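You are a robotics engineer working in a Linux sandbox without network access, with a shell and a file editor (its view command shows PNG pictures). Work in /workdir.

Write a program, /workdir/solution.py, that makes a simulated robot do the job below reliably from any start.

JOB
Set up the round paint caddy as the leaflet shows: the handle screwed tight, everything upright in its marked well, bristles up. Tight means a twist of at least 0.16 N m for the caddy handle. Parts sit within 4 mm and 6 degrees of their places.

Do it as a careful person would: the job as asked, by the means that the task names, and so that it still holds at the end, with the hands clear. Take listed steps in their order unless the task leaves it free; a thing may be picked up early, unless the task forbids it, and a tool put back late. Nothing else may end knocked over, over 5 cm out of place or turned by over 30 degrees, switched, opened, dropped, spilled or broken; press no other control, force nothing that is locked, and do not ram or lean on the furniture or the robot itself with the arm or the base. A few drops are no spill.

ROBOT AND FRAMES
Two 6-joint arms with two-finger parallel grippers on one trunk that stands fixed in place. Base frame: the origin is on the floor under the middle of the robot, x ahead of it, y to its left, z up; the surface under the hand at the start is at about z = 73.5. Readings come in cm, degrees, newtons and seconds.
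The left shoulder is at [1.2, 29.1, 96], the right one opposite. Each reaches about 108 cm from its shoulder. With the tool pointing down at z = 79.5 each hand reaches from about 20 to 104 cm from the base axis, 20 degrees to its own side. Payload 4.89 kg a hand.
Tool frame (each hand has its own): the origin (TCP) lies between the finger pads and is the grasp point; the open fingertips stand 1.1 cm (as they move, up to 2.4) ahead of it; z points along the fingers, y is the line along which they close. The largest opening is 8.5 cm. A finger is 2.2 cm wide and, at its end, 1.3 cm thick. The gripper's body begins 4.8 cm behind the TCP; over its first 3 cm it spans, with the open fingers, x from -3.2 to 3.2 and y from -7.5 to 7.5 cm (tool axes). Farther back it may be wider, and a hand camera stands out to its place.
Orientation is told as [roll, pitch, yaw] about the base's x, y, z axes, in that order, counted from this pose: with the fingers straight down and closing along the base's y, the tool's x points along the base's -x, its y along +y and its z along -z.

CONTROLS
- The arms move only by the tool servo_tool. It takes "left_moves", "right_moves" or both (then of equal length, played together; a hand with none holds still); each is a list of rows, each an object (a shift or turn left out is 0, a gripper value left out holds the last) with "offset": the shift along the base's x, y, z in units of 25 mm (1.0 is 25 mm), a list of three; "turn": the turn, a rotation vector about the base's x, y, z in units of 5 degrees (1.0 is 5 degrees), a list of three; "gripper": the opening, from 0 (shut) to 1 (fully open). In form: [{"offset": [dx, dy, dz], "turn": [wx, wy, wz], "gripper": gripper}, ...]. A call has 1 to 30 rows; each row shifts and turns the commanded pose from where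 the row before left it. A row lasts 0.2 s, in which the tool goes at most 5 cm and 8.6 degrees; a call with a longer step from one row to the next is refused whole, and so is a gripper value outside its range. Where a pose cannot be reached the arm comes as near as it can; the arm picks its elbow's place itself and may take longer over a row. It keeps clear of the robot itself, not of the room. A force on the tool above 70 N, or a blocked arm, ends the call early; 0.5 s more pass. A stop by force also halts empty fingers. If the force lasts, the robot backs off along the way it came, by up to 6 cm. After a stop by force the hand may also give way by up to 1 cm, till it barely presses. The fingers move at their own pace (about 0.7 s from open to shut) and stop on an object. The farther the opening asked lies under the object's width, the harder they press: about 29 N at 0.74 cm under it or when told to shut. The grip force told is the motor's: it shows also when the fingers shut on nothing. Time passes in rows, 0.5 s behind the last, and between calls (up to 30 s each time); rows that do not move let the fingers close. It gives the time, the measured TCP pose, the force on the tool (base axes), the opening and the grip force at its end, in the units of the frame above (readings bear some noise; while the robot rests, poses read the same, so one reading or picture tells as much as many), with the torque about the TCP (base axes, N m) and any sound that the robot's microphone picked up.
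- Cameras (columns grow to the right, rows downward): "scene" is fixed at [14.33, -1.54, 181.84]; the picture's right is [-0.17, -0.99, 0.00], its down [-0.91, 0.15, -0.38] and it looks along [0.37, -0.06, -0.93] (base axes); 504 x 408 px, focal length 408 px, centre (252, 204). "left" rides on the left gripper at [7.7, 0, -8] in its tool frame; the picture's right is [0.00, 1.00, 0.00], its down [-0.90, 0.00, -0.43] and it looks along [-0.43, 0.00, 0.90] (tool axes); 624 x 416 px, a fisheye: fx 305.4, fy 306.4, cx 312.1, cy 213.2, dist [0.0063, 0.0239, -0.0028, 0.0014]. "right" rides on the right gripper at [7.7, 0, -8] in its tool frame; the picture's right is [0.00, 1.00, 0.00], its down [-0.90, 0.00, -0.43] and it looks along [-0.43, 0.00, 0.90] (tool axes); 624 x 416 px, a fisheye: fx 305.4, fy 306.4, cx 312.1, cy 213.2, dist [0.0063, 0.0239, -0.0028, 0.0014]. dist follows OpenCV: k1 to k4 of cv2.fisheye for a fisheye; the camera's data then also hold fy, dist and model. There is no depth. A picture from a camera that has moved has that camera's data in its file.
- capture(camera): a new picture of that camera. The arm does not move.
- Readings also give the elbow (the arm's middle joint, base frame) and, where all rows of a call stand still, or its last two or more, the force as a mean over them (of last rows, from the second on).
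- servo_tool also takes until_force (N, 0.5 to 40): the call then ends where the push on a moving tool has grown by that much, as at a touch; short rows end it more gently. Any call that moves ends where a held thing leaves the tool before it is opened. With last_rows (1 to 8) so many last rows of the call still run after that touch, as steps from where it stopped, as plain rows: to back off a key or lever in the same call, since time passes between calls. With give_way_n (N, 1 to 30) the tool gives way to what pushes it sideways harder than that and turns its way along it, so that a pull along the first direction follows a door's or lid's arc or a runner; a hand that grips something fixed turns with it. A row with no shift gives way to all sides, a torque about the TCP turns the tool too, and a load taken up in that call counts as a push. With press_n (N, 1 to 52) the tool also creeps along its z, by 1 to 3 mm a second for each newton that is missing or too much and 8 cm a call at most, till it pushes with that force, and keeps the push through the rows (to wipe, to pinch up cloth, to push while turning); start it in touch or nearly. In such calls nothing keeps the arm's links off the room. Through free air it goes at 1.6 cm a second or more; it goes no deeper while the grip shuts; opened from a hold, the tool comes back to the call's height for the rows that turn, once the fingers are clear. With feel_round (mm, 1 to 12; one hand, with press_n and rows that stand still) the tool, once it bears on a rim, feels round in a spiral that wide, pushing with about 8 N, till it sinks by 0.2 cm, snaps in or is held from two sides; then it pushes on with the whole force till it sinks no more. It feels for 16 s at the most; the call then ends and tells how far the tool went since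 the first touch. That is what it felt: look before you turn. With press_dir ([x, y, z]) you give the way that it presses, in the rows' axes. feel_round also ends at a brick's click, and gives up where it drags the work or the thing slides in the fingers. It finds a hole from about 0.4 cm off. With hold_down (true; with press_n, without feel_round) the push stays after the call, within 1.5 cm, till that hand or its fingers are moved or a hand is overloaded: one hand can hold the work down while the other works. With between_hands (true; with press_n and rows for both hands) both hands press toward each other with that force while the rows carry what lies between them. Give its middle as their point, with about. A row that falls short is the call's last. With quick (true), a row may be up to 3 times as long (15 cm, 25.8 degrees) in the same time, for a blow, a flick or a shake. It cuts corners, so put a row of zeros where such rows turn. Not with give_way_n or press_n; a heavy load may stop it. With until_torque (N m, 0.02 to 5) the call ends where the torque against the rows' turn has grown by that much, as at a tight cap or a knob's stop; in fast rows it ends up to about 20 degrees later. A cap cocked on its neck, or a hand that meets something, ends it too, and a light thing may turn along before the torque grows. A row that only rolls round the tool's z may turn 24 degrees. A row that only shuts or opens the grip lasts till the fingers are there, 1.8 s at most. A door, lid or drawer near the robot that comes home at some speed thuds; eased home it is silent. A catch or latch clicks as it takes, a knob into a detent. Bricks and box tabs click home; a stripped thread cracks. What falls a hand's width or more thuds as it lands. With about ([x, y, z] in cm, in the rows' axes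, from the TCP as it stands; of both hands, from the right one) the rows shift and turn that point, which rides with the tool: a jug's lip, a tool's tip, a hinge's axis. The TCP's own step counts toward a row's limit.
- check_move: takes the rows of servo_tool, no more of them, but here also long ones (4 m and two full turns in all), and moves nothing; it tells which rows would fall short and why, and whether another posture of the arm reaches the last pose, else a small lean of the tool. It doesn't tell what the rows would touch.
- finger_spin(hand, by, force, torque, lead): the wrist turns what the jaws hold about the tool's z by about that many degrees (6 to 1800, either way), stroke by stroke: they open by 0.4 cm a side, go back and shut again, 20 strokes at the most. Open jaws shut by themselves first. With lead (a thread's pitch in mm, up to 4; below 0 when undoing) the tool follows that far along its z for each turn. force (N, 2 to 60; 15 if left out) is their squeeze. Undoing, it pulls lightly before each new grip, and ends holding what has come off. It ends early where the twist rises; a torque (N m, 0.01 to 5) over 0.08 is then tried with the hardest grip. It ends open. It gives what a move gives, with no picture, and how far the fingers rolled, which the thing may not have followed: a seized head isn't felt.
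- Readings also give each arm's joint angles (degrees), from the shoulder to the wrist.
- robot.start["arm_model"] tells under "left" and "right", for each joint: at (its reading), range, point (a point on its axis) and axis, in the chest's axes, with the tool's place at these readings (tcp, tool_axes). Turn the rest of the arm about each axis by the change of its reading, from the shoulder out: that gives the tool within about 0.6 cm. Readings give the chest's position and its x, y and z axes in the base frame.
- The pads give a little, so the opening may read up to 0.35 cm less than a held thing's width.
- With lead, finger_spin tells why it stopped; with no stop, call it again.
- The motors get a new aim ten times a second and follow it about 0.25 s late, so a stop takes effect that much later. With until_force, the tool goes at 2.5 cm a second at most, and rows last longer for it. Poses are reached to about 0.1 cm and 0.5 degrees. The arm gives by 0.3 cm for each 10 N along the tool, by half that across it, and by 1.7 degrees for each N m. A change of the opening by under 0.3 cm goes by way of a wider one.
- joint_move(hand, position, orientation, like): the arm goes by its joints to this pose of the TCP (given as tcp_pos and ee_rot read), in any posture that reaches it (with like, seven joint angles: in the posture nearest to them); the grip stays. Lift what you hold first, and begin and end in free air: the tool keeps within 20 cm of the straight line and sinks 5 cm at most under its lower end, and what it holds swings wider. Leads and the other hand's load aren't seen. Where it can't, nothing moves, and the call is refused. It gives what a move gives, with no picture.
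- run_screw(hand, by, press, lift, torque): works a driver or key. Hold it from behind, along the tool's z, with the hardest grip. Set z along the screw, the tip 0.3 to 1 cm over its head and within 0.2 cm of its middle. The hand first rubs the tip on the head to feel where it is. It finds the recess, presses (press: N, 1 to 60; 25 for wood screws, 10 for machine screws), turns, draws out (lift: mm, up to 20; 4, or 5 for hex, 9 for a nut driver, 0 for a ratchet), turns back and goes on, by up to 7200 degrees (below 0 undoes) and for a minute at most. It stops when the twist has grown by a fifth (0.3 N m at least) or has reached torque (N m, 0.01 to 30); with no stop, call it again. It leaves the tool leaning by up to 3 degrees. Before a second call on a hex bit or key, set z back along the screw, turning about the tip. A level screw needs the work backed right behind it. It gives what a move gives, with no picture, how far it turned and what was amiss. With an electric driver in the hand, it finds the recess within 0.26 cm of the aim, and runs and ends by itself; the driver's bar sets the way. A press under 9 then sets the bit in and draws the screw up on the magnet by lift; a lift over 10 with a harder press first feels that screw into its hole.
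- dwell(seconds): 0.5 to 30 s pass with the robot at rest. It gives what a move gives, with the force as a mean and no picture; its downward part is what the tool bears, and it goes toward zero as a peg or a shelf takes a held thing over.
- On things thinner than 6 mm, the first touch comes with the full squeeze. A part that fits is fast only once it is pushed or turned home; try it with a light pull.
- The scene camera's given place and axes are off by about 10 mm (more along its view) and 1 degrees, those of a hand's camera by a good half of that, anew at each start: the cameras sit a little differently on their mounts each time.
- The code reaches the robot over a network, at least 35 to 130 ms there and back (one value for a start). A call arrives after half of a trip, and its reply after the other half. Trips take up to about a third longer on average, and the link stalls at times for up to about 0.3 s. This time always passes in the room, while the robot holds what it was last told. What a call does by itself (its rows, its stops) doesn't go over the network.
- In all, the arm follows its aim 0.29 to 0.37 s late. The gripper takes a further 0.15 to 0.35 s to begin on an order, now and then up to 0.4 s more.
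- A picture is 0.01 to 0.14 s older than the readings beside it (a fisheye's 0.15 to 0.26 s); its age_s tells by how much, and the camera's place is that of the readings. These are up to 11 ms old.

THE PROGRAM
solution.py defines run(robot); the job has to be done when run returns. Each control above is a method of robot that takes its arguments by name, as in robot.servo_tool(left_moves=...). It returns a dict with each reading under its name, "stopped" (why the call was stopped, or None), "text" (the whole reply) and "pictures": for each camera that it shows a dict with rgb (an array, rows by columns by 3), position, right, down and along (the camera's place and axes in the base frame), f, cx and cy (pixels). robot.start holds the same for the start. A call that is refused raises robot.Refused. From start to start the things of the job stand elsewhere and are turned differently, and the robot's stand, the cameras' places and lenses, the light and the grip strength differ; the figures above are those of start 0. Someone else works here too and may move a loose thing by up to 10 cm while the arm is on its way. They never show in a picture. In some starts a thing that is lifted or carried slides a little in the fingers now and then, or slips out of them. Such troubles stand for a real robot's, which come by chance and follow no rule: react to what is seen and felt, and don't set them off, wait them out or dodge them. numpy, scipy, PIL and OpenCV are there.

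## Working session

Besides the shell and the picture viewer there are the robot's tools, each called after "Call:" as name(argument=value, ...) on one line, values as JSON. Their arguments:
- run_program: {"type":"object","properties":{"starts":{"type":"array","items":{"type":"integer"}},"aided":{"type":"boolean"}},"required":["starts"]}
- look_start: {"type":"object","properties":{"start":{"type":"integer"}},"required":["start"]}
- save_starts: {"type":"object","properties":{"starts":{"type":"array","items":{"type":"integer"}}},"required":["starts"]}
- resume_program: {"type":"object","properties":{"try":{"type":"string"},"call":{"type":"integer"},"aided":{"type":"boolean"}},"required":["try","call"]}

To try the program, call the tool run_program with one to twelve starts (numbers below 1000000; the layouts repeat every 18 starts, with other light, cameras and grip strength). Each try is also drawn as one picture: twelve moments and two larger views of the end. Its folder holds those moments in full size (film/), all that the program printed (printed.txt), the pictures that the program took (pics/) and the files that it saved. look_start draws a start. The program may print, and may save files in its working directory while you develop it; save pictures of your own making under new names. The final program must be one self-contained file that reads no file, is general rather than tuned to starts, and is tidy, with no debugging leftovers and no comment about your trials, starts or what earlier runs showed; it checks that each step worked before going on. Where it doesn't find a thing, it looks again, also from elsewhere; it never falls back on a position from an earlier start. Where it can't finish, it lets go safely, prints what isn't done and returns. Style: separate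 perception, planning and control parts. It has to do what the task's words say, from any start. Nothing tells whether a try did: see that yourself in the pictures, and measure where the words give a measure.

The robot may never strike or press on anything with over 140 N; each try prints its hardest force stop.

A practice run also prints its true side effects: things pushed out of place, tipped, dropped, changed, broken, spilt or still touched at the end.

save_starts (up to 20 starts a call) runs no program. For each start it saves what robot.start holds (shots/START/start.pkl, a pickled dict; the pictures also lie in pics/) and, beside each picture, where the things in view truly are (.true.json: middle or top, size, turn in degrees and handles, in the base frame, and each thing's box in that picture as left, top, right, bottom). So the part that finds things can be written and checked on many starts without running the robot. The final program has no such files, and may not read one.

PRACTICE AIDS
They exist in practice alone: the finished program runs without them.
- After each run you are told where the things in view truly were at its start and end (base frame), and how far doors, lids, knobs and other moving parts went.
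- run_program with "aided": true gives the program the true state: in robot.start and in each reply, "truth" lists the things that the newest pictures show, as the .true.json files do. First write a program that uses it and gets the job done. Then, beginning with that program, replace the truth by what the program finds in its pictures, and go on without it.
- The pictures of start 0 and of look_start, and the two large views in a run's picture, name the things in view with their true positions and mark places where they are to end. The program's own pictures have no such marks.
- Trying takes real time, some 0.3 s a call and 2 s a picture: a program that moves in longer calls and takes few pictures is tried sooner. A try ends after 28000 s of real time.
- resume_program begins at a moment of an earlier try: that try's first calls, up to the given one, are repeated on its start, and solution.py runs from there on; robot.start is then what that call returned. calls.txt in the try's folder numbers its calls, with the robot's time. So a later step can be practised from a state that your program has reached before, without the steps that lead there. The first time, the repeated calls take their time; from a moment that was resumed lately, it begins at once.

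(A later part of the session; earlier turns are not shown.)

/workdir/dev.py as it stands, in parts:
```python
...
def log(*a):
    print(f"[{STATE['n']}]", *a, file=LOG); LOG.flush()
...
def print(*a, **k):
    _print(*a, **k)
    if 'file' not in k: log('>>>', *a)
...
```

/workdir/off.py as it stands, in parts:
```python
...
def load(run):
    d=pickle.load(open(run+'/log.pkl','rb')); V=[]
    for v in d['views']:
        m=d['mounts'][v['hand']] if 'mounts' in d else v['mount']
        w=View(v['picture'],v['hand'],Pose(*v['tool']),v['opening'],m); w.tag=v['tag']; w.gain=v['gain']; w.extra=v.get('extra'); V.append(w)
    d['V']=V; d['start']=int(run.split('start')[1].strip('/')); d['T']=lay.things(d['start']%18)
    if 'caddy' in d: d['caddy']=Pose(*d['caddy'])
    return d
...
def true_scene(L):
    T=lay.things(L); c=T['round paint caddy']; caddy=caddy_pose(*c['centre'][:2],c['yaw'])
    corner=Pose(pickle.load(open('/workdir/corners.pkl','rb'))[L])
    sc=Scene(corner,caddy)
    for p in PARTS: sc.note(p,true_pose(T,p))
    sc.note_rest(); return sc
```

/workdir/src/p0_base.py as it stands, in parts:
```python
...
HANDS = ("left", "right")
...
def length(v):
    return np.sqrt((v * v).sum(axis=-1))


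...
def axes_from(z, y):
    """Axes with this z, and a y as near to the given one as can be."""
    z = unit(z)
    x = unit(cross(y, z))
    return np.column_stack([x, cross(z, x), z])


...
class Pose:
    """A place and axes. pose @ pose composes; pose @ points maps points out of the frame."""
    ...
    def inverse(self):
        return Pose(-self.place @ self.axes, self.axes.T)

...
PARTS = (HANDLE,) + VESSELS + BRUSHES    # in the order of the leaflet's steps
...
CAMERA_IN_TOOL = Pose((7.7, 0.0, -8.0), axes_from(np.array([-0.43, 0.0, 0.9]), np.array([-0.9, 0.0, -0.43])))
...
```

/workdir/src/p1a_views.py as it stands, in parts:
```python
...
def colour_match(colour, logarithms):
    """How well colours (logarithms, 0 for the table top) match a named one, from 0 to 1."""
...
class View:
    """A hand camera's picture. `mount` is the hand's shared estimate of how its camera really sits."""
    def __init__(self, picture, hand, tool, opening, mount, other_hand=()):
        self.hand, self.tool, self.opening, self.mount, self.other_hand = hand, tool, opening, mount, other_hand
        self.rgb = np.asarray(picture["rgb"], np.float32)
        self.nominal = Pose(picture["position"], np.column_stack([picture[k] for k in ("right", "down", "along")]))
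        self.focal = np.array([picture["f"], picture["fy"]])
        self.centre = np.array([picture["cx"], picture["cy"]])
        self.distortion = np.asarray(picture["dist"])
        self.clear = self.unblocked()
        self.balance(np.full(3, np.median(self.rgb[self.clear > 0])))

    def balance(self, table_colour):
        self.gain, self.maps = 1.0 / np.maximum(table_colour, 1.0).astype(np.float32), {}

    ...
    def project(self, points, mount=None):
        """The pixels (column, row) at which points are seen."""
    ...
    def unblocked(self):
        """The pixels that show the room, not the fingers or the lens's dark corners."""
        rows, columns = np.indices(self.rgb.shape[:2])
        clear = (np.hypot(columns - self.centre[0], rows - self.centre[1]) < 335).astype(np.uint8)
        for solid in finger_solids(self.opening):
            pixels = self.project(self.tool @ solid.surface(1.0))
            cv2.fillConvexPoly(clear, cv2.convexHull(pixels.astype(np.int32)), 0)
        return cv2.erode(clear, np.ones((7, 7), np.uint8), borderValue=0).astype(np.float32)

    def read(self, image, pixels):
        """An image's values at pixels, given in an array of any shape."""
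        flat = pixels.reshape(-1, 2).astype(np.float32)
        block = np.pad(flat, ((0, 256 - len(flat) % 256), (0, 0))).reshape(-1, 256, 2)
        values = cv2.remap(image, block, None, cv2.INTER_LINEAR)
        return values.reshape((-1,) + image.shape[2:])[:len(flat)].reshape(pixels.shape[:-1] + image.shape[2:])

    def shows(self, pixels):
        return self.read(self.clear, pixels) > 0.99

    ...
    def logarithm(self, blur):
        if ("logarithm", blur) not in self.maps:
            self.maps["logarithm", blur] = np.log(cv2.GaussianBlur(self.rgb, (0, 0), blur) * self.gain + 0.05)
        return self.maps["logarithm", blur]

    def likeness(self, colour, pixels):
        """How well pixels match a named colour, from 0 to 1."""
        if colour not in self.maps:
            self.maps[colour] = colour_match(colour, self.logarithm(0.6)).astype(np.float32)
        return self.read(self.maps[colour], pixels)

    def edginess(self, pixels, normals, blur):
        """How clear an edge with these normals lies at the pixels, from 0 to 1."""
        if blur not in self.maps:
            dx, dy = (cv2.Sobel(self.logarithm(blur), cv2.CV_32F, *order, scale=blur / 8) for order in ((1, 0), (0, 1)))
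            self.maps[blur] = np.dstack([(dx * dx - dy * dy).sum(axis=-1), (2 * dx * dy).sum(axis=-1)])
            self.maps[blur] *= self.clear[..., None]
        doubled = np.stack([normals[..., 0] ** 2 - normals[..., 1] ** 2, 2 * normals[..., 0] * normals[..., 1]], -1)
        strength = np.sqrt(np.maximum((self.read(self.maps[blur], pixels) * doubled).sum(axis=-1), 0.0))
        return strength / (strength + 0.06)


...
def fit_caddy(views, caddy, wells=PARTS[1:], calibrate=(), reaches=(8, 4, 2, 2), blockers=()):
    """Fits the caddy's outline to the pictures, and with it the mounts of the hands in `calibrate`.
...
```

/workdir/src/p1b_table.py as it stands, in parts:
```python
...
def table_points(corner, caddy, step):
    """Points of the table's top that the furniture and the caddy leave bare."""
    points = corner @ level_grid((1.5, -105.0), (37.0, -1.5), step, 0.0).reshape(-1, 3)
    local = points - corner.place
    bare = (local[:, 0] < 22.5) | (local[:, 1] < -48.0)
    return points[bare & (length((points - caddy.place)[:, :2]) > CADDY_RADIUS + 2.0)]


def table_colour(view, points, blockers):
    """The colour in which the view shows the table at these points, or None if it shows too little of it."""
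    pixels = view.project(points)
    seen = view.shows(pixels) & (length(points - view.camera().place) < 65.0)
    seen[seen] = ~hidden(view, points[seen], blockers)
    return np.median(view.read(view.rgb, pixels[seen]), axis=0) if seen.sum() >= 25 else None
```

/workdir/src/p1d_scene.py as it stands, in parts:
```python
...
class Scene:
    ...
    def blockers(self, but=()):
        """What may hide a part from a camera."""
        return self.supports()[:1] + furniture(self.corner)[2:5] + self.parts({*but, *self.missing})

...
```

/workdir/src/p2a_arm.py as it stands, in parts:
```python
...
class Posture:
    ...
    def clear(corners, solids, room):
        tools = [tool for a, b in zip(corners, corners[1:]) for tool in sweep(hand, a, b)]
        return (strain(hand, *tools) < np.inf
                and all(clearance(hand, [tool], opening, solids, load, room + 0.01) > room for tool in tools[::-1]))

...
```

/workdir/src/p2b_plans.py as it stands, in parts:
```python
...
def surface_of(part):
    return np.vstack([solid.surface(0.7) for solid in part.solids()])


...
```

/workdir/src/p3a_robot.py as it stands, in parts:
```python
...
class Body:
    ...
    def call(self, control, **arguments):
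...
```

```bash
cd /workdir && dmesg 2>/dev/null | tail -5; cat /sys/fs/cgroup/memory.events /sys/fs/cgroup/memory.peak /sys/fs/cgroup/memory.max 2>/dev/null; ps aux | grep -i python | head; ls -la --time-style=full-iso runs/011_start0 runs/011_start1 | cut -c30-; cut -c1-230 runs/011_start0/log.txt | head -150
```

```text
agent    15280  0.0  0.0   4320  2808 ?        S    13:43   0:00 grep -i python


096 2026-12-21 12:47:55.698507491 +0000 .
096 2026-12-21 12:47:54.442507491 +0000 ..
864 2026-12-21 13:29:10.698507491 +0000 .link
151 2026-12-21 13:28:31.974507491 +0000 log.txt
288 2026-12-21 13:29:10.690507491 +0000 pics
215 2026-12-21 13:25:19.030507491 +0000 printed.txt
142 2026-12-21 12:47:54.345695724 +0000 solution.py



4096 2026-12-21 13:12:52.086507491 +0000 .
4096 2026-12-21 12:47:54.442507491 +0000 ..
6850 1970-01-01 00:00:00.000000000 +0000 calls.txt
4096 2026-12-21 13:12:51.882507491 +0000 film
6102 1970-01-01 00:00:00.000000000 +0000 film.png
0420 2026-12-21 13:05:14.790507491 +0000 log.txt
4096 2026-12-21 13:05:18.878507491 +0000 pics
 118 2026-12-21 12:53:37.618507491 +0000 printed.txt
1142 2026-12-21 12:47:54.449470615 +0000 solution.py
[23]  caddy v0,1,2,3,4,5,6 [58.41 -5.98] -89.94 share 1.00
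[42]  caddy v0,1,2,3,4,5,6,7,8,9,10,11,12 [58.42 -5.96] -89.93 share 1.00
[42]  find_missing v0,1,2,3,4,5,6,7,8,9,10,11,12 missing [] {}
[42]  recheck v0,1,2,3,4,5,6,7,8,9,10,11,12 missing []
[42] PLAN caddy handle right lean 0 cost 0.5  t 61.5 cpu 32
[45]  recheck v13 missing [] [ 61.39 -44.23  79.1 ] moved [-0.01  0.    0.  ] q 0.52 TRUE [61.5, -44.3, 79.1] tilt 0 yaw -122.0
[49]  grip r [ 61.43 -44.21  83.92] [ -0.3  -0.1 -14.9] F[-0.4 -0.3  0.6] o3.49 width 3.52 err [-0.03  0.03 -0.02]
[51]   held v14 (0.25, 0.25, 2.0) foot [ 0.02  0.   10.44] d [-0.03  0.    0.02] swing 0.0 share 0.69 px 0.3 mid [ 61.4  -44.23  79.1 ] [ 61.43 -44.23  79.08] TRUE [61.5, -44.2, 79.1] tilt 0 yaw -122.0
[55]  caddy v15 [58.44 -5.96] -89.94 share 1.00
[55]   held v15 (0.25, 0.25, 2.0) foot [ 0.02  0.   10.36] d [ 0.    0.   -0.07] swing 0.1 share 0.66 px 1.7 mid [58.5  -5.95 86.94] [58.5  -5.94 87.02] TRUE [58.6, -5.9, 87.0] tilt 0 yaw -92.0
[58]   stop servo_tool stopped in row 17 (right hand): the force on the tool changed by as mu [] r [58.44 -5.99 88.81] [-0.2  0.2 15. ] F[-0.3  0.5 -1.6] o3.49 
[59]   stop servo_tool stopped in row 5 (right hand): the force on the tool changed by as muc [] r [58.44 -5.99 88.8 ] [-0.2  0.2 15. ] F[-1.2 -0.1  0.2] o3.49 
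[59]  lower left 0.48 err [-0.07 -0.09  0.48] r [58.44 -5.99 88.8 ] [-0.2  0.2 15. ] F[-1.2 -0.1  0.2] o3.49
[60]   stop finger_spin None [] r [58.5  -5.97 88.5 ] [   0.     0.  -124.9] F[ 0.3  0.9 -0.2] o5.17 ingers rolled: 1040.0
strokes: 7
[61]   stop finger_spin the twist at the wrist rose to the torque asked for [] r [58.47 -5.94 88.44] [ 0.1  0.9 14.4] F[ 0.7  0.4 -1.1] o5.13 ingers rolled: 386.0
strokes: 5
stopped: the twist at the wrist rose to the torque asked for
[64]  seat caddy handle v16 [0.13 0.   0.42] [58.44 -5.96 83.5 ] TRUE [58.4, -5.9, 83.5] tilt 0 yaw -83.0
[64] PLAN mixing beaker right lean 0 cost 0.6  t 239.8 cpu 37
[67]  recheck v17 missing ['pearl metallic'] [44.38 18.81 76.3 ] moved [ 0.12 -0.05  0.  ] q 0.50 TRUE [44.5, 18.8, 76.3] tilt 0 yaw -174.0
[72]  grip r [44.4  18.76 79.15] [ 0.   0.  30.1] F[ 0.8 -0.6 -0.1] o4.93 width 4.94 err [ 0.   -0.06  0.05]
[74]   held v18 (0.25, 0.25, 2.0) foot [-0.05  0.    5.7 ] d [-0.04  0.    0.05] swing 0.4 share 0.88 px 0.6 mid [44.4  18.76 76.3 ] [44.46 18.79 76.25] TRUE [44.5, 18.8, 76.3] tilt 0 yaw -174.0
[79]  caddy v19 [58.36 -5.91] -90.78 share 1.00
[79]   held v19 (0.25, 0.25, 2.0) foot [0.03 0.   5.7 ] d [ 0.08 -0.    0.  ] swing 0.4 share 0.67 px 1.2 mid [ 64.84 -13.03  82.71] [ 64.78 -13.05  82.71] TRUE [64.9, -13.0, 82.8] tilt 0 yaw 168.0
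[81]  lower left 0.10 err [0.03 0.08 0.1 ] r [ 64.57 -12.9   80.45] [-0.1 -0.1 11.3] F[-0.3  0.7 -0.3] o4.93
[85]  seat mixing beaker v20 [0.08 0.   0.05] [ 64.56 -12.98  77.5 ] TRUE [64.7, -12.9, 77.5] tilt 0 yaw 168.0
[94]  seat mixing beaker v21,22,23 [0.14 0.   0.35] [ 64.56 -12.98  77.5 ] TRUE [64.7, -12.9, 77.5] tilt 0 yaw 168.0
[94] PLAN flake pot left lean 0 cost 1.0  t 299.9 cpu 44
[98]  recheck v24 missing ['pearl metallic'] [48.91 40.09 76.8 ] moved [0.04 0.05 0.  ] q 0.56 TRUE [49.0, 40.1, 76.8] tilt 0 yaw -11.0
[103]  grip l [48.86 40.1  79.28] [ 0.   0.1 14.9] F[-0.2 -0.4  1.2] o4.32 width 4.40 err [0.05 0.03 0.02]
[105]   held v25 (0.25, 0.25, 2.0) foot [-0.05 -0.    5.83] d [ 0.   -0.    0.05] swing 0.9 share 0.65 px 0.8 mid [48.9  40.11 76.8 ] [48.95 40.12 76.75] TRUE [49.0, 40.1, 76.8] tilt 0 yaw -11.0
[110]  caddy v26 [58.33 -5.94] -90.69 share 0.99
[110]   held v26 (0.25, 0.25, 2.0) foot [ 0.01 -0.    5.84] d [0.07 0.   0.01] swing 0.2 share 0.66 px 1.3 mid [ 59.03 -15.26  83.28] [ 58.97 -15.25  83.27] TRUE [59.1, -15.3, 83.3] tilt 0 yaw -37.0
[112]  lower left 0.11 err [ 0.03 -0.    0.11] l [ 59.03 -15.32  80.59] [  0.1   0.2 -11. ] F[ 0.   0.3 -1.9] o4.32
[116]  seat flake pot v27 [0.07 0.   0.46] [ 59.04 -15.31  78.  ] TRUE [59.2, -15.3, 78.0] tilt 0 yaw -37.0
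[116] PLAN base coat jar left lean 0 cost 0.6  t 347.6 cpu 50
[119]  recheck v28 missing ['pearl metallic'] [ 43.03 -26.56  77.2 ] moved [0.01 0.01 0.  ] q 0.43 TRUE [43.1, -26.6, 77.2] tilt 0 yaw 142.0
[123]  grip l [ 43.03 -26.6   79.25] [ -0.3   0.  -29.8] F[ 1.1 -0.4  0.4] o5.52 width 5.64 err [-0.02 -0.03 -0.05]
[125]   held v29 (0.25, 0.25, 2.0) foot [ 0.04 -0.    5.79] d [ 0.02 -0.    0.04] swing -0.9 share 0.60 px 3.5 mid [ 43.  -26.6  77.2] [ 42.94 -26.56  77.16] TRUE [43.0, -26.6, 77.2] tilt 0 yaw 142.0
[127]   stop servo_tool stopped in row 8 (left hand): the held thing left the tool; the comman [] l [ 42.97 -26.63  92.39] [ -0.2   0.1 -29.8] F[ 0.9 -0.1 -0.6] o0.0 
[127] >>> Trying again: the base coat jar slipped out of the fingers.
[140]  recheck v30,31,32,33 missing ['pearl metallic', 'base coat jar']
[140]  find_missing v30,31,32,33 missing ['pearl metallic'] {'base coat jar': ([43.1, -26.4, 77.2], np.float64(1.0))}
[140] PLAN base coat jar left lean 0 cost 0.7  t 395.0 cpu 65
[144]  recheck v34 missing ['pearl metallic'] [ 43.12 -26.41  77.2 ] moved [-0.01 -0.01  0.  ] q 0.38 TRUE [43.2, -26.4, 77.2] tilt 0 yaw 140.0
[150]  grip l [ 43.1  -26.45  79.16] [  0.3   0.2 -29.9] F[ 0.1 -0.1 -0.2] o5.51 width 5.64 err [-0.   -0.04  0.04]
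[152]   held v35 (0.25, 0.25, 2.0) foot [0.04 0.   5.68] d [0.06 0.   0.02] swing 0.5 share 0.76 px 1.3 mid [ 43.1  -26.44  77.2 ] [ 43.08 -26.43  77.18] TRUE [43.2, -26.5, 77.2] tilt 0 yaw 140.0
[157]  caddy v36 [58.39 -5.91] -90.71 share 0.99
[157]   held v36 (0.25, 0.25, 2.0) foot [0.06 0.   5.94] d [0.02 0.   0.26] swing -0.2 share 0.69 px 7.5 mid [59.77  3.41 83.73] [59.75  3.43 83.47] TRUE [59.8, 3.4, 83.3] tilt 0 yaw 132.0
[157] SHOW_LOAD
[163]   held v38,37 LOCATE foot [ 0.03 -0.    6.13] d [ 0.05 -0.    0.47] swing 0.8 share 0.79 px 11.0 mid [49.41 14.09 91.63] [49.41 14.09 91.16] TRUE [49.4, 14.1, 91.2] tilt 0 yaw 171.0
[163]   held v38 (0.25, 0.25, 2.0) foot [0.09 0.   6.08] d [ 0.05  0.   -0.05] swing -0.0 share 0.90 px 0.4 mid [49.41 14.09 91.16] [49.36 14.09 91.22] TRUE [49.4, 14.1, 91.2] tilt 0 yaw 171.0
[167]  caddy v39 [58.38 -5.91] -90.69 share 1.00
[167]   held v39 (0.25, 0.25, 2.0) foot [0.03 0.   6.08] d [-0.06  0.    0.  ] swing 0.0 share 0.69 px 1.1 mid [59.82  3.4  83.81] [59.86  3.36 83.81] TRUE [59.9, 3.3, 83.8] tilt 1 yaw 132.0
[169]  lower left -0.01 err [-0.05  0.06 -0.01] l [59.76  3.41 80.82] [  0.2  -0.1 -38.8] F[ 0.5 -0.4 -1.6] o5.48
[173]  seat base coat jar v40 [0.03 0.   0.5 ] [59.8   3.38 78.4 ] TRUE [59.8, 3.4, 78.4] tilt 0 yaw 132.0
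[173] PLAN gold glitter right lean 0 cost 0.5  t 474.8 cpu 72
[177]  recheck v41 missing ['pearl metallic'] [ 50.73 -46.3   79.3 ] moved [-0.  0.  0.] q 0.50 TRUE [50.8, -46.4, 79.3] tilt 0 yaw 131.0
[185]  grip r [ 50.74 -46.3   80.73] [ -0.1   0.1 -29.9] F[-0.1  0.1  0.1] o3.5 width 3.36 err [-0.    0.01  0.07]
[187]   held v42 (0.25, 0.25, 2.0) foot [-0.05  0.    7.38] d [-0.05  0.    0.15] swing -0.2 share 0.45 px 4.2 mid [ 50.74 -46.3   79.3 ] [ 50.76 -46.31  79.15] TRUE [50.8, -46.3, 79.3] tilt 0 yaw 131.0
[192]  caddy v43 [58.36 -5.9 ] -90.75 share 1.00
[192]   held v43 (0.25, 0.25, 2.0) foot [-0.08  0.    7.46] d [-0.03 -0.    0.08] swing 0.2 share 0.65 px 1.3 mid [50.44 -1.05 85.75] [50.48 -1.03 85.67] TRUE [50.5, -1.0, 85.9] tilt 0 yaw -171.0
[194]   stop servo_tool stopped in row 22 (right hand): the force on the tool changed by as mu [] r [50.33 -0.94 83.04] [-0.1  0.2 28.5] F[ 0.  -0.2 -1.7] o3.5 
[195]  lower left 0.10 err [-0.    0.01  0.1 ] r [50.36 -0.91 82.03] [-0.3  0.2 28.5] F[ 1.6 -2.2  0.5] o3.5
[199]  seat gold glitter v44 [0.02 0.   0.23] [50.36 -0.96 80.5 ] TRUE [50.4, -0.9, 80.5] tilt 0 yaw -171.0
[199] PLAN silver glitter right lean 0 cost 0.5  t 524.7 cpu 77
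[202]  recheck v45 missing [] [52.7 27.6 79.3] moved [ 0.09 -0.08  0.  ] q 0.59 TRUE [52.8, 27.6, 79.3] tilt 0 yaw -42.0
[211]  grip r [52.65 27.56 80.81] [ 0.1  0.2 45. ] F[0.4 0.  0.6] o3.48 width 3.36 err [ 0.06  0.01 -0.01]
[213]   held v46 (0.25, 0.25, 2.0) foot [-0.15 -0.    7.24] d [-0.06 -0.   -0.07] swing -1.2 share 0.58 px 1.5 mid [52.69 27.61 79.3 ] [52.65 27.57 79.37] TRUE [52.7, 27.6, 79.3] tilt 0 yaw -42.0
[217]  caddy v47 [58.36 -5.89] -90.83 share 0.99
[217]   held v47 (0.25, 0.25, 2.0) foot [ 0.07 -0.    7.23] d [ 0.22  0.   -0.01] swing 0.6 share 0.59 px 3.3 mid [54.01  2.46 85.99] [53.87  2.39 86.  ] TRUE [54.1, 2.5, 85.9] tilt 0 yaw -60.0
[217] SHOW_LOAD
[223]   held v49,48 LOCATE foot [-0.1   0.    7.26] d [-0.02  0.   -0.05] swing -1.4 share 0.59 px 2.8 mid [ 49.34 -25.91  93.88] [ 49.21 -25.91  93.93] TRUE [49.4, -25.9, 93.9] tilt 0 yaw -87.0
[223]   held v49 (0.25, 0.25, 2.0) foot [-0.04  0.    7.17] d [ 0.06  0.   -0.1 ] swing -0.2 share 0.56 px 1.0 mid [ 49.21 -25.91  93.93] [ 49.13 -25.91  94.02] TRUE [49.4, -25.9, 93.9] tilt 0 yaw -87.0
[227]  caddy v50 [58.36 -5.87] -90.81 share 1.00
[227]   held v50 (0.25, 0.25, 2.0) foot [0.07 0.   7.17] d [0.11 0.   0.  ] swing 0.7 share 0.52 px 1.6 mid [54.02  2.5  86.11] [53.98  2.48 86.11] TRUE [54.3, 2.6, 85.9] tilt 1 yaw -60.0
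[231]   stop servo_tool stopped in row 25 (right hand): the force on the tool changed by as mu [] r [54.09  2.51 82.06] [-0.1  1.5 27.2] F[-0.5 -0.3  1. ] o3.48 
[231]  lower left 0.10 err [-0.05 -0.03  0.1 ] r [54.09  2.51 82.06] [-0.1  1.5 27.2] F[-0.5 -0.3  1. ] o3.48
[235]  seat silver glitter v51 [0.13 0.   0.39] [54.07  2.49 80.5 ] TRUE [54.1, 2.5, 80.5] tilt 0 yaw -60.0
[235] PLAN pearl metallic right lean 0 cost 0.5  t 597.4 cpu 86
[238]  recheck v52 missing [] [51.47 18.21 78.6 ] moved [ 0.03 -0.04  0.  ] q 0.67 TRUE [51.5, 18.2, 78.6] tilt 0 yaw 6.0
[243]  grip r [51.49 18.27 80.78] [-0.1 -0.1 59.9] F[-0.2  0.5 -0.3] o3.48 width 3.36 err [-0.06  0.01  0.02]
[245]   held v53 (0.25, 0.25, 2.0) foot [ 0.07 -0.    7.25] d [-0.01 -0.   -0.03] swing -0.2 share 0.58 px 0.3 mid [51.46 18.21 78.6 ] [51.46 18.2  78.63] TRUE [51.5, 18.3, 78.6] tilt 0 yaw 6.0
[250]  caddy v54 [58.34 -5.93] -90.80 share 0.99
[250]   held v54 (0.25, 0.25, 2.0) foot [ 0.19 -0.    7.22] d [ 0.12  0.   -0.04] swing 0.6 share 0.64 px 1.5 mid [ 53.83 -14.04  85.15] [ 53.76 -14.04  85.18] TRUE [53.9, -14.0, 85.1] tilt 0 yaw -53.0
[253]  lower left 0.03 err [ 0.03 -0.09  0.03] r [ 53.84 -14.28  82.01] [ 0.2 -0.6  0.9] F[-0.2  0.3 -0.3] o3.48
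[257]  seat pearl metallic v55 [0.   0.   0.52] [ 53.81 -14.17  79.8 ] TRUE [53.9, -14.3, 79.8] tilt 0 yaw -53.0
[257] PLAN gold metallic left lean 0 cost 0.5  t 639.4 cpu 91
[261]  recheck v56 missing [] [52.99 11.39 78.6 ] moved [0.01 0.01 0.  ] q 0.67 TRUE [53.1, 11.4, 78.6] tilt 0 yaw 113.0
[267]  grip l [52.97 11.46 80.82] [ -0.2   0.1 -14.9] F[-0.8  0.1  0.4] o3.49 width 3.36 err [ 0.03  0.06 -0.02]
[269]   held v57 (0.25, 0.25, 2.0) foot [-0.1   0.    7.27] d [-0.05  0.   -0.05] swing -0.8 share 0.81 px 1.2 mid [53.   11.44 78.6 ] [52.98 11.45 78.65] TRUE [53.1, 11.4, 78.6] tilt 0 yaw 114.0
[273]  caddy v58 [58.35 -5.91] -90.79 share 0.98
[273]   held v58 (0.25, 0.25, 2.0) foot [-0.02 -0.    7.36] d [ 0.07 -0.    0.09] swing 1.2 share 0.80 px 2.0 mid [ 50.11 -10.59  85.3 ] [ 50.14 -10.61  85.21] TRUE [50.2, -10.7, 85.3] tilt 0 yaw 99.0
[275]  lower left 0.03 err [ 0.02 -0.01  0.03] l [ 50.23 -10.63  82.05] [ -0.1   0.2 -29.9] F[-0.2 -0.3 -0.1] o3.49
[279]  seat gold metallic v59 [0.06 0.   0.59] [ 50.22 -10.64  79.8 ] TRUE [50.3, -10.7, 79.8] tilt 0 yaw 99.0
[279] PLAN silver metallic left lean 0 cost 0.5  t 684.6 cpu 96
[282]  recheck v60 missing [] [ 50.38 -24.31  78.6 ] moved [-0.04  0.    0.  ] q 0.66 TRUE [50.5, -24.3, 78.6] tilt 0 yaw -87.0
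[289]  grip l [ 50.41 -24.32  80.83] [  0.   -0.2 -45. ] F[ 0.1 -0.4  0.7] o3.44 width 3.36 err [-0.03  0.02 -0.03]
[291]   held v61 (0.25, 0.25, 2.0) foot [0.03 0.   7.42] d [-0.02  0.    0.09] swing 0.4 share 0.67 px 1.2 mid [ 50.39 -24.3   78.6 ] [ 50.43 -24.34  78.51] TRUE [50.4, -24.4, 78.6] tilt 0 yaw -87.0
[295]  caddy v62 [58.38 -5.91] -90.76 share 1.00
[295]   held v62 (0.25, 0.25, 2.0) foot [0.04 0.   7.48] d [0.01 0.   0.06] swing 0.8 share 0.71 px 0.7 mid [49.   -5.9  85.14] [49.   -5.97 85.08] TRUE [49.0, -5.9, 85.2] tilt 0 yaw -133.0
[297]  lower left 0.10 err [0.04 0.02 0.1 ] l [49.   -5.79 82.13] [  0.1  -0.2 -91.1] F[ 1.  -0.8 -0.1] o3.44
[301]  seat silver metallic v63 [0.14 0.   0.64] [48.98 -5.78 79.8 ] TRUE [49.0, -5.9, 79.8] tilt 0 yaw -134.0
[301] PLAN wide brush right lean 90 cost 2.0  t 724.9 cpu 100
[305]  recheck v64 missing [] [ 60.97 -31.29  75.02] moved [0.   0.06 0.  ] q 0.78 TRUE [61.0, -31.3, 75.1] tilt 90 yaw 10.0
[313]  grip r [ 60.55 -28.93  76.6 ] [  0.2  -0.4 -79.7] F[-0.3 -0.4  0.7] o1.6 width 1.60 err [-0.01  0.02  0.07]
[315]   held v65 (0.25, 0.25, 2.0) foot [ 6.05 -0.    1.63] d [ 0.04 -0.    0.03] swing -0.9 share 0.81 px 2.5 mid [ 60.98 -31.29  75.02] [ 60.98 -31.25  75.11] TRUE [61.0, -31.3, 75.1] tilt 90 yaw 10.0
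[316] PASS_OVER
[323]   held v67,66 LOCATE foot [ 6.08 -0.    1.36] d [ 0.07 -0.   -0.24] swing 1.5 share 0.60 px 2.8 mid [ 50.28 -25.89  87.96] [ 50.35 -25.91  87.93] TRUE [50.3, -25.9, 87.9] tilt 57 yaw -90.0
[323]   held v67 (0.25, 0.25, 2.0) foot [6.02 0.   1.59] d [-0.06  0.    0.24] swing -0.9 share 0.56 px 1.0 mid [ 50.35 -25.91  87.93] [ 50.24 -25.93  87.91] TRUE [50.3, -25.9, 87.9] tilt 57 yaw -90.0
[329]  grip l [ 47.05 -24.17  90.46] [ 47.  -35.4 -90.2] F[-0.7 -0.1  0. ] o0.89 width 0.84 err [-0.08 -0.03 -0.01]
[335]   held v69,68 LOCATE foot [ 0.06 -0.   12.83] d [ 0.05 -0.   -0.08] swing 0.0 share 0.77 px 1.6 mid [ 50.41 -25.93  87.92] [ 50.35 -25.86  87.94] TRUE [50.4, -25.9, 88.0] tilt 56 yaw -91.0
[335]   held v69 (0.25, 0.25, 2.0) foot [-0.16  0.   12.89] d [-0.22  0.    0.06] swing -0.3 share 0.89 px 2.7 mid [ 50.35 -25.86  87.94] [ 50.39 -26.02  88.  ] TRUE [50.4, -25.9, 88.0] tilt 56 yaw -91.0
[339]  caddy v70 [58.36 -5.94] -90.76 share 0.75
[339]   held v70 (0.25, 0.25, 2.0) foot [-0.09  0.   12.87] d [ 0.07  0.   -0.01] swing -0.7 share 0.80 px 5.0 mid [65.38  0.31 88.46] [65.26  0.45 88.47] TRUE [65.1, 0.6, 88.2] tilt 1 yaw -48.0
[339] SHOW_LOAD
[345]   held v72,71 LOCATE foot [ 0.42  0.   13.01] d [0.36 0.   0.18] swing 0.7 share 0.75 px 8.8 mid [49.18 14.01 96.46] [48.92 14.01 96.29] TRUE [48.9, 14.0, 96.2] tilt 1 yaw 0.0
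[345]   held v72 (0.25, 0.25, 2.0) foot [ 0.45  0.   13.13] d [0.03 0.   0.12] swing -0.1 share 0.47 px 4.4 mid [48.92 14.01 96.29] [48.88 14.01 96.17] TRUE [48.9, 14.0, 96.2] tilt 1 yaw 0.0
[349]  caddy v73 [58.36 -5.94] -90.73 share 0.72
[349]   held v73 (0.25, 0.25, 2.0) foot [ 0.04 -0.   13.21] d [-0.41 -0.    0.08] swing -1.5 share 0.83 px 5.1 mid [65.23  0.39 88.38] [65.35  0.25 88.3 ] TRUE [65.2, 0.4, 88.4] tilt 0 yaw -48.0
[349] SHOW_LOAD
[355]   held v75,74 LOCATE foot [ 0.41  0.   13.06] d [-0.01  0.    0.06] swing -0.0 share 0.73 px 1.5 mid [49.14 14.06 96.44] [49.15 14.06 96.38] TRUE [49.1, 14.1, 96.3] tilt 0 yaw 0.0
[355]   held v75 (0.25, 0.25, 2.0) foot [ 0.49  0.   13.03] d [ 0.08  0.   -0.03] swing -0.3 share 0.42 px 2.3 mid [49.15 14.06 96.38] [49.03 14.06 96.41] TRUE [49.1, 14.1, 96.3] tilt 0 yaw 0.0
[359]  caddy v76 [58.38 -5.96] -90.64 share 0.72
[359]   held v76 (0.25, 0.25, 2.0) foot [ 0.13  0.   12.98] d [-0.36  0.   -0.05] swing -1.4 share 0.94 px 5.2 mid [65.19  0.4  88.61] [65.3   0.28 88.66] TRUE [65.3, 0.3, 88.5] tilt 0 yaw -48.0
[359] SHOW_LOAD
[365]   held v78,77 LOCATE foot [ 0.4   0.   13.04] d [-0.01  0.   -0.02] swing -0.1 share 0.79 px 0.3 mid [49.13 13.99 96.48] [49.12 13.99 96.51] TRUE [49.1, 14.0, 96.4] tilt 0 yaw 0.0
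[365]   held v78 (0.25, 0.25, 2.0) foot [ 0.39  0.   13.11] d [-0.01  0.    0.07] swing -0.1 share 0.73 px 2.5 mid [49.12 13.99 96.51] [49.11 13.99 96.44] TRUE [49.1, 14.0, 96.4] tilt 0 yaw 0.0
[369]  caddy v79 [58.36 -5.96] -90.76 share 0.77
[369]   held v79 (0.25, 0.25, 2.0) foot [-0.03 -0.   13.19] d [-0.42 -0.    0.08] swing -1.5 share 0.73 px 5.2 mid [65.22  0.42 88.53] [65.35  0.28 88.44] TRUE [65.2, 0.4, 88.5] tilt 0 yaw -48.0
[369] SHOW_LOAD
[375]   held v81,80 LOCATE foot [ 0.04  0.   13.72] d [-0.36  0.    0.67] swing -1.9 share 0.78 px 21.2 mid [49.18 13.99 96.52] [49.27 13.98 95.84] TRUE [49.3, 14.0, 95.7] tilt 2 yaw 0.0
[375]   held v81 (0.25, 0.25, 2.0) foot [ 0.05 -0.   13.83] d [ 0.01 -0.    0.11] swing -0.3 share 0.57 px 5.6 mid [49.27 13.98 95.84] [49.22 13.98 95.73] TRUE [49.3, 14.0, 95.7] tilt 2 yaw 0.0
[379]  caddy v82 [58.37 -5.93] -90.72 share 0.67
[379]   held v82 (0.25, 0.25, 2.0) foot [-0.27  0.   13.84] d [-0.32  0.    0.01] swing -1.2 share 0.87 px 4.1 mid [65.1   0.38 88.42] [65.2   0.27 88.4 ] TRUE [65.2, 0.4, 88.4] tilt 0 yaw -48.0
[379] SHOW_LOAD
[385]   held v84,83 LOCATE foot [ 0.01  0.   13.77] d [-0.03  0.    0.06] swing -0.0 share 0.88 px 1.4 mid [49.07 14.05 96.46] [49.09 14.05 96.4 ] TRUE [49.1, 14.0, 96.3] tilt 0 yaw 0.0
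[385]   held v84 (0.25, 0.25, 2.0) foot [-0.3  0.  13.9] d [-0.31  0.    0.13] swing -1.4 share 0.87 px 6.5 mid [49.09 14.05 96.4 ] [49.18 14.05 96.27] TRUE [49.1, 14.0, 96.3] tilt 0 yaw 0.0
[386] >>> Trying again: the wide brush cannot be brought over its place.
[386] PUT_AWAY
[386] SET_DOWN
[392]  recheck v85 missing ['wide brush'] [47.29 15.91 73.92] moved [0. 0. 0.] q 0.11 TRUE [47.2, 15.8, 76.0] tilt 88 yaw 90.0
[404]  recheck v86,87,88,89 missing ['wide brush']
[404]  find_missing v86,87,88,89 missing ['wide brush'] {}
[416]  recheck v90,91,92,93 missing ['wide brush']
[416]  find_missing v90,91,92,93 missing ['wide brush'] {}
[429]  recheck v94,95,96,97 missing ['wide brush']
[429]  find_missing v94,95,96,97 missing ['wide brush'] {}
[442]  recheck v98,99,100,101 missing ['wide brush']
```

```bash
cd /workdir && ls runs/011_start0/pics/*.png | grep -v '/000_' | awk '{print NR-1, $0}' | sed -n '65,90p' | sed 's/runs.011_start0.pics.//' | tr '\n' ' '; F=($(ls runs/011_start0/pics/*.png | grep -v '/000_')); python3 vz.py v/a.png 3 0.8 ${F[66]} ${F[67]} ${F[68]} ${F[69]} ${F[70]} ${F[71]} ${F[72]} ${F[73]} ${F[85]}; cat runs/011_start0/pics/337_left.json
```

```text
64 341_right.png 65 351_right.png 66 358_left.png 67 360_right.png 68 371_right.png 69 373_left.png 70 378_left.png 71 382_right.png 72 384_left.png 73 388_left.png 74 392_right.png 75 394_left.png 76 399_left.png 77 403_right.png 78 405_left.png 79 409_left.png 80 413_right.png 81 415_left.png 82 420_left.png 83 424_right.png 84 426_left.png 85 433_left.png 86 436_left.png 87 439_left.png 88 443_left.png 89 446_left.png {"position": [49.09, 1.91, 97.11], "right": [0.9998, -0.0195, -0.0076], "down": [-0.0143, -0.9008, 0.4338], "along": [-0.0154, -0.4337, -0.9009], "f": 305.4, "cx": 312.1, "cy": 213.2, "fy":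 306.4, "dist": [0.0063, 0.0239, -0.0028, 0.0014], "model": "fisheye", "age_s": 0.258}
```

View /workdir/v/a.png

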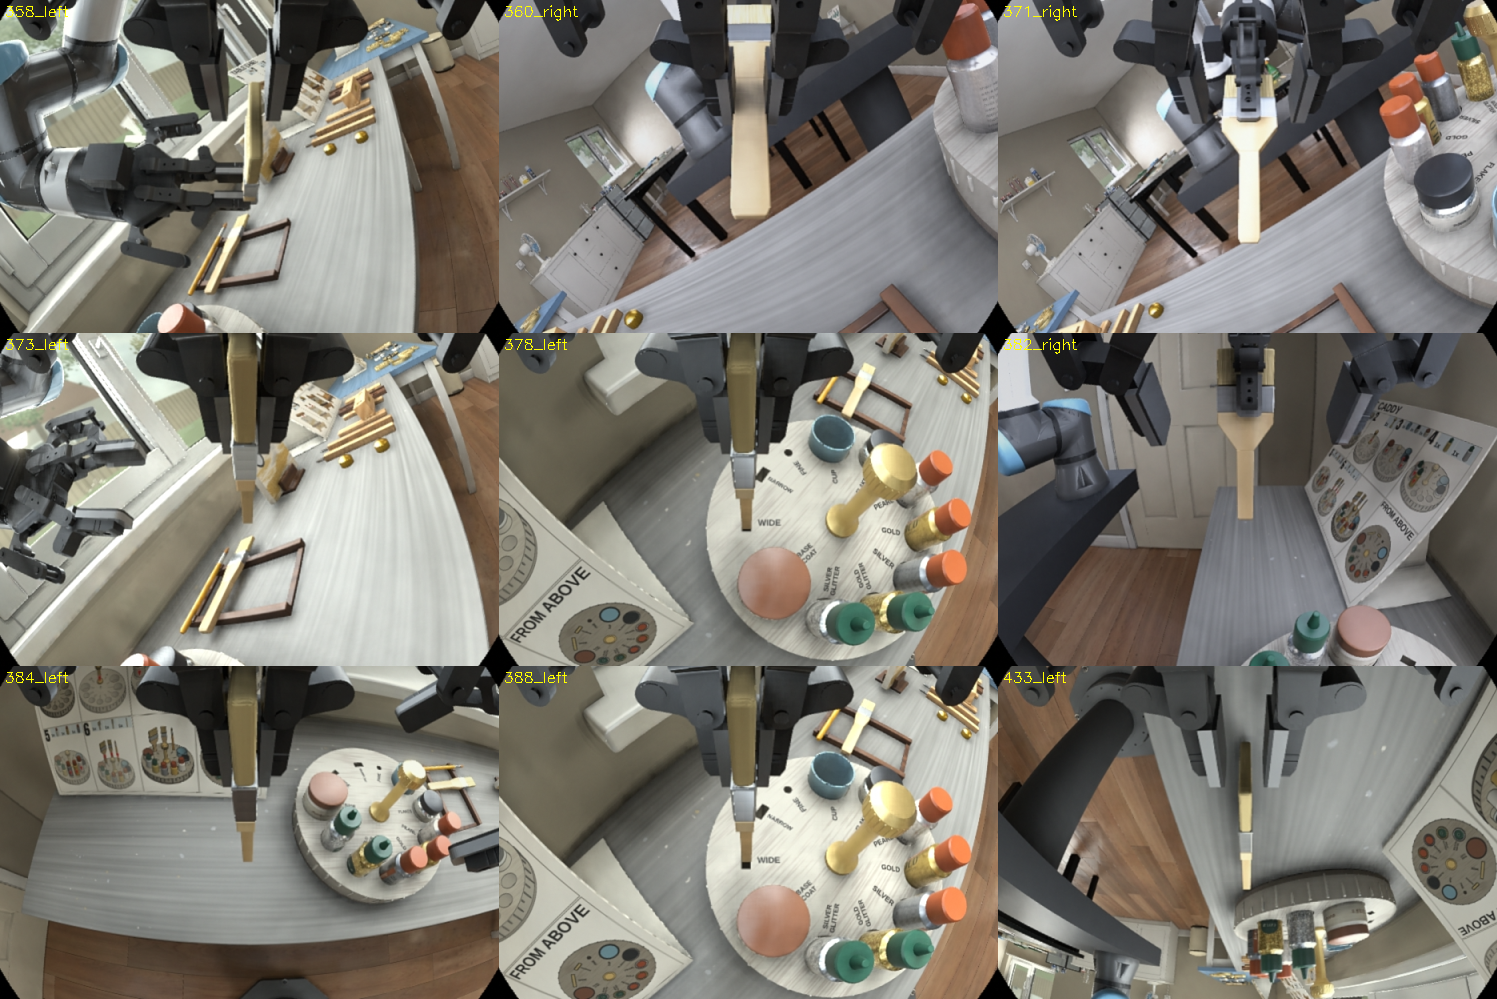

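```bash
cd /workdir
python3 - <<'E'
import re
p='src/p1a_views.py'; s=open(p).read()
s=s.replace('''        self.rgb = np.asarray(picture["rgb"], np.float32)''','''        self.rgb = np.asarray(picture["rgb"], np.uint8)''')
s=s.replace('''        clear = (np.hypot(columns - self.centre[0], rows - self.centre[1]) < 335).astype(np.uint8)''','''        clear = np.uint8(255) * (np.hypot(columns - self.centre[0], rows - self.centre[1]) < 335)''')
s=s.replace('''borderValue=0).astype(np.float32)''','''borderValue=0)''')
s=s.replace('''        values = cv2.remap(image, block, None, cv2.INTER_LINEAR)
''','''        values = cv2.remap(image, block, None, cv2.INTER_LINEAR).astype(np.float32)
''')
s=s.replace('''self.read(self.clear, pixels) > 0.99''','''self.read(self.clear, pixels) > 252''')
s=s.replace('''        if ("logarithm", blur) not in self.maps:
            self.maps["logarithm", blur] = np.log(cv2.GaussianBlur(self.rgb, (0, 0), blur) * self.gain + 0.05)
        return self.maps["logarithm", blur]
''','''        return np.log(cv2.GaussianBlur(self.rgb * self.gain, (0, 0), blur) + 0.05)
''')
s=s.replace('''            self.maps[colour] = colour_match(colour, self.logarithm(0.6)).astype(np.float32)
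        return self.read(self.maps[colour], pixels)''','''            self.maps[colour] = (255 * colour_match(colour, self.logarithm(0.6))).astype(np.uint8)
        return self.read(self.maps[colour], pixels) / 255''')
s=s.replace('''            dx, dy = (cv2.Sobel(self.logarithm(blur), cv2.CV_32F, *order, scale=blur / 8) for order in ((1, 0), (0, 1)))
''','''            image = self.logarithm(blur)
            dx, dy = (cv2.Sobel(image, cv2.CV_32F, *order, scale=blur / 8) for order in ((1, 0), (0, 1)))
''')
s=s.replace('''            self.maps[blur] *= self.clear[..., None]''','''            self.maps[blur][self.clear == 0] = 0.0''')
open(p,'w').write(s)
E
cat > o11.py <<'E'
exec(open('/workdir/off.py').read())
import json,re
from PIL import Image
def load11(st):
    run=f'/workdir/runs/011_start{st}'; F=[f for f in sorted(glob.glob(run+'/pics/*.png')) if '/000_' not in f]; M={h:np.zeros(6) for h in HANDS}
    L=open(run+'/log.txt').read().split('\n'); op={}; held={}; part=None; o=8.5
    for l in L:
        m=re.search(r'PLAN (\w+ \w+( jar)?)',l)
        if m: part=next(p for p in PARTS if p.name.startswith(m[1]) )
        m=re.search(r' grip .* o([\d.]+)',l)
        if m: o=float(m[1])
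        m=re.search(r'held v(\d+) ',l)
        if m: op[int(m[1])]=o; held[int(m[1])]=part
        m=re.search(r'recheck v(\d+) ',l)
        if m: op[int(m[1])]=o2=2*part.radius+1.6 if not part.is_brush else 2.5
        m=re.search(r'seat .* v(\d+) ',l)
        if m: op[int(m[1])]=o+1.6
    V=[]
    for i,f in enumerate(F[:90]):
        j=json.load(open(f[:-3]+'json')); j['rgb']=np.array(Image.open(f).convert('RGB')); h=f.split('_')[-1][:-4]
        cam=Pose(j['position'],np.column_stack([j[k] for k in ('right','down','along')]))
        V.append(View(j,h,cam@CAMERA_IN_TOOL.inverse(),op.get(i,8.5),M[h])); V[-1].index=i
    sc=true_scene(st); c=sc.caddy
    c,_=fit_caddy(V[:7],c,calibrate=HANDS[:1],reaches=(20,14,8,5,3,2)); c,s=fit_caddy(V[:13],c,calibrate=HANDS,reaches=(20,14,8,5,3,2))
    sc.caddy=c; last={}
    for v in V:
        col=table_colour(v,table_points(sc.corner,sc.caddy,1.5),sc.blockers())
        if col is not None: last[v.hand]=col
        v.balance(last[v.hand])
    return V,sc,held,L
E
cat > e1.py <<'E'
exec(open('/workdir/o11.py').read())
def picture_slide(before, now, load):
    mask = np.zeros(before.clear.shape, np.uint8)
    for pixel in before.project(before.tool @ load).astype(int):
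        cv2.circle(mask, pixel, 4, 255, -1)
    mask = (cv2.morphologyEx(mask, cv2.MORPH_CLOSE, np.ones((15,15),np.uint8)) & before.clear) > 0
    edges = []
    for view in (before, now):
        rise = length(cv2.Sobel(view.logarithm(1.0), cv2.CV_32F, 0, 1, scale=1/8))
        edges.append(rise/(rise+0.05))
    shifts_=np.arange(-30,31)
    m=[np.corrcoef(edges[0][mask], np.roll(edges[1], -d, axis=0)[mask])[0,1] for d in shifts_]
    return shifts_[np.argmax(m)], max(m), m[30], mask
for st in (0,1):
    V,sc,held,L=load11(st); prev=None; ims=[]
    for l in L:
        m=re.search(r'held v(\d+) \(.*foot \[(.*?)\]',l)
        if not m: continue
        i=int(m[1]); foot=np.array(m[2].split(),float); p=held[i]
        if prev and held[prev[0]] is p and V[prev[0]].hand==V[i].hand:
            f=prev[1]; ax=-Z if f[2]>3 else -X
            H=Pose(f,axes_from(ax,X if (ax[2] and p.is_brush) else Y))
            d,pk,z,mask=picture_slide(V[prev[0]],V[i],H@surface_of(p))
            print(st,p.name,prev[0],i,'shift',d,'peak %.2f at0 %.2f'%(pk,z),mask.sum())
        prev=(i,foot)
E
export OMP_NUM_THREADS=1 OPENBLAS_NUM_THREADS=1; time python3 e1.py
```

```text
0 caddy handle 14 15 shift 0 peak 0.78 at0 0.78 10915
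0 mixing beaker 18 19 shift 0 peak 0.72 at0 0.72 14422
0 flake pot 25 26 shift 0 peak 0.59 at0 0.59 14818
0 base coat jar 29 35 shift 2 peak 0.88 at0 0.63 21297
0 base coat jar 35 36 shift -7 peak 0.59 at0 0.15 21128
0 base coat jar 36 38 shift 0 peak 0.81 at0 0.81 21402
0 base coat jar 38 39 shift 0 peak 0.84 at0 0.84 21472
0 gold glitter 42 43 shift 0 peak 0.77 at0 0.77 13145
0 silver glitter 46 47 shift 0 peak 0.77 at0 0.77 12865
0 silver glitter 47 49 shift 0 peak 0.76 at0 0.76 13198
0 silver glitter 49 50 shift 0 peak 0.78 at0 0.78 12979
0 pearl metallic 53 54 shift 0 peak 0.73 at0 0.73 12678
0 gold metallic 57 58 shift 0 peak 0.75 at0 0.75 13524
0 silver metallic 61 62 shift 0 peak 0.75 at0 0.75 13740
0 wide brush 65 67 shift -4 peak 0.63 at0 0.49 11707
0 wide brush 69 70 shift -10 peak 0.53 at0 0.10 4687
0 wide brush 70 72 shift 0 peak 0.70 at0 0.70 4739
0 wide brush 72 73 shift 0 peak 0.71 at0 0.71 5192
0 wide brush 73 75 shift 0 peak 0.71 at0 0.71 4916
0 wide brush 75 76 shift 0 peak 0.67 at0 0.67 5183
0 wide brush 76 78 shift 0 peak 0.69 at0 0.69 4882
0 wide brush 78 79 shift 0 peak 0.69 at0 0.69 5097
0 wide brush 79 81 shift -18 peak 0.32 at0 0.10 4825
0 wide brush 81 82 shift 0 peak 0.53 at0 0.53 4941
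0 wide brush 82 84 shift 0 peak 0.57 at0 0.57 4750
1 caddy handle 14 15 shift 0 peak 0.74 at0 0.74 11415
1 caddy handle 15 16 shift 0 peak 0.87 at0 0.87 11507
1 mixing beaker 29 30 shift 1 peak 0.16 at0 0.16 16612
1 mixing beaker 30 32 shift 0 peak 0.80 at0 0.80 16992
1 mixing beaker 32 33 shift 0 peak 0.81 at0 0.81 16809
1 flake pot 39 40 shift 0 peak 0.59 at0 0.59 15129
1 base coat jar 43 44 shift 0 peak 0.72 at0 0.72 21824
1 gold glitter 55 56 shift 0 peak 0.82 at0 0.82 13908
1 silver glitter 59 60 shift 0 peak 0.78 at0 0.78 13868
real	0m23.773s
user	0m20.924s
sys	0m2.458s
```

```bash
cd /workdir && grep -n -A14 "PLAN mixing" runs/011_start1/log.txt | cut -c1-200 | head -48; F=($(ls runs/011_start1/pics/*.png | grep -v '/000_')); G=($(ls runs/011_start0/pics/*.png | grep -v '/000_')); python3 vz.py v/a.png 3 0.8 ${F[23]} ${F[28]} ${F[29]} ${F[30]} ${F[34]} ${F[38]} ${G[17]} ${G[20]} ${F[54]}
```

```text
24:[77] PLAN mixing beaker left lean 0 cost 0.6  t 262.1 cpu 37
25-[81]  recheck v18 missing ['mixing beaker', 'gold glitter'] [65.19 57.63 76.3 ] moved [0. 0. 0.] q 0.00 TRUE [68.3, 51.5, 76.3] tilt 0 yaw -168.0
26-[81] >>> Trying again: the mixing beaker is no longer where it was.
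27-[93]  recheck v19,20,21,22 missing ['mixing beaker', 'gold glitter']
28-[93]  find_missing v19,20,21,22 missing ['gold glitter'] {'mixing beaker': ([68.1, 51.5, 76.3], np.float64(1.0))}
29:[93] PLAN mixing beaker left lean 0 cost 1.4  t 292.6 cpu 51
30-[96]  recheck v23 missing ['mixing beaker', 'gold glitter'] [68.14 51.52 76.3 ] moved [0. 0. 0.] q 0.24 TRUE [68.3, 51.5, 76.3] tilt 0 yaw -168.0
31-[96] >>> Trying again: the mixing beaker is no longer where it was.
32-[108]  recheck v24,25,26,27 missing ['gold glitter']
33-[108]  find_missing v24,25,26,27 missing ['gold glitter'] {}
34:[108] PLAN mixing beaker left lean 0 cost 1.3  t 332.6 cpu 60
35-[111]  recheck v28 missing ['gold glitter'] [68.19 51.65 76.3 ] moved [-0.02  0.11  0.  ] q 0.37 TRUE [68.3, 51.5, 76.3] tilt 0 yaw -168.0
36-[117]  grip l [68.12 51.64 79.24] [-0.2 -0.2 45.2] F[ 0.1 -0.4  0. ] o4.97 width 4.94 err [ 0.06  0.05 -0.04]
37-[119]   held v29 (0.25, 0.25, 2.0) foot [-0.04  0.    5.74] d [-0.  0. -0.] swing -0.0 share 0.00 px 0.0 mid [68.17 51.68 76.3 ] [68.17 51.68 76.3 ] TRUE [68.1, 51.7, 76.3] tilt 0 yaw -169.0
38-[124]  caddy v30 [69.9  10.15] -92.14 share 0.99
39-[124]   held v30 (0.25, 0.25, 2.0) foot [0.17 0.   5.76] d [0.2  0.   0.02] swing 0.6 share 0.78 px 3.9 mid [75.91  2.86 82.86] [75.74  2.88 82.84] TRUE [75.8, 2.9, 82.9] tilt 0 yaw 141.0
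40-[124] SHOW_LOAD
41-[130]   held v32,31 LOCATE foot [ 0.05 -0.    5.81] d [ 0.09 -0.    0.07] swing 0.1 share 0.78 px 3.0 mid [59.28 30.08 90.86] [59.19 30.08 90.79] TRUE [59.2, 30.1, 90.9] tilt 0 yaw 146.0
42-[130]   held v32 (0.25, 0.25, 2.0) foot [ 0.1  -0.    5.79] d [ 0.05 -0.   -0.02] swing 0.3 share 0.91 px 0.6 mid [59.19 30.08 90.79] [59.16 30.08 90.81] TRUE [59.2, 30.1, 90.9] tilt 0 yaw 146.0
43-[134]  caddy v33 [69.87 10.14] -92.16 share 0.99
44-[134]   held v33 (0.25, 0.25, 2.0) foot [ 0.19 -0.    5.76] d [ 0.08  0.   -0.02] swing 0.3 share 0.80 px 1.2 mid [75.93  2.87 82.82] [75.86  2.88 82.85] TRUE [76.0, 2.9, 82.9] tilt 0 yaw 141.0
45-[139]  lower left 0.00 err [-0.03 -0.11  0.  ] l [75.87  2.82 80.51] [-0.1 -0.4 -5. ] F[-0.4  0.7 -0.6] o4.97
46-[143]  seat mixing beaker v34 [0.07 0.   0.11] [75.89  2.93 77.5 ] TRUE [76.0, 2.9, 77.5] tilt 0 yaw 141.0
47-[152]  seat mixing beaker v35,36,37 [0.1  0.   0.33] [75.89  2.93 77.5 ] TRUE [76.0, 2.9, 77.5] tilt 0 yaw 141.0
48-[152] PLAN flake pot left lean 0 cost 0.6  t 433.8 cpu 68
```

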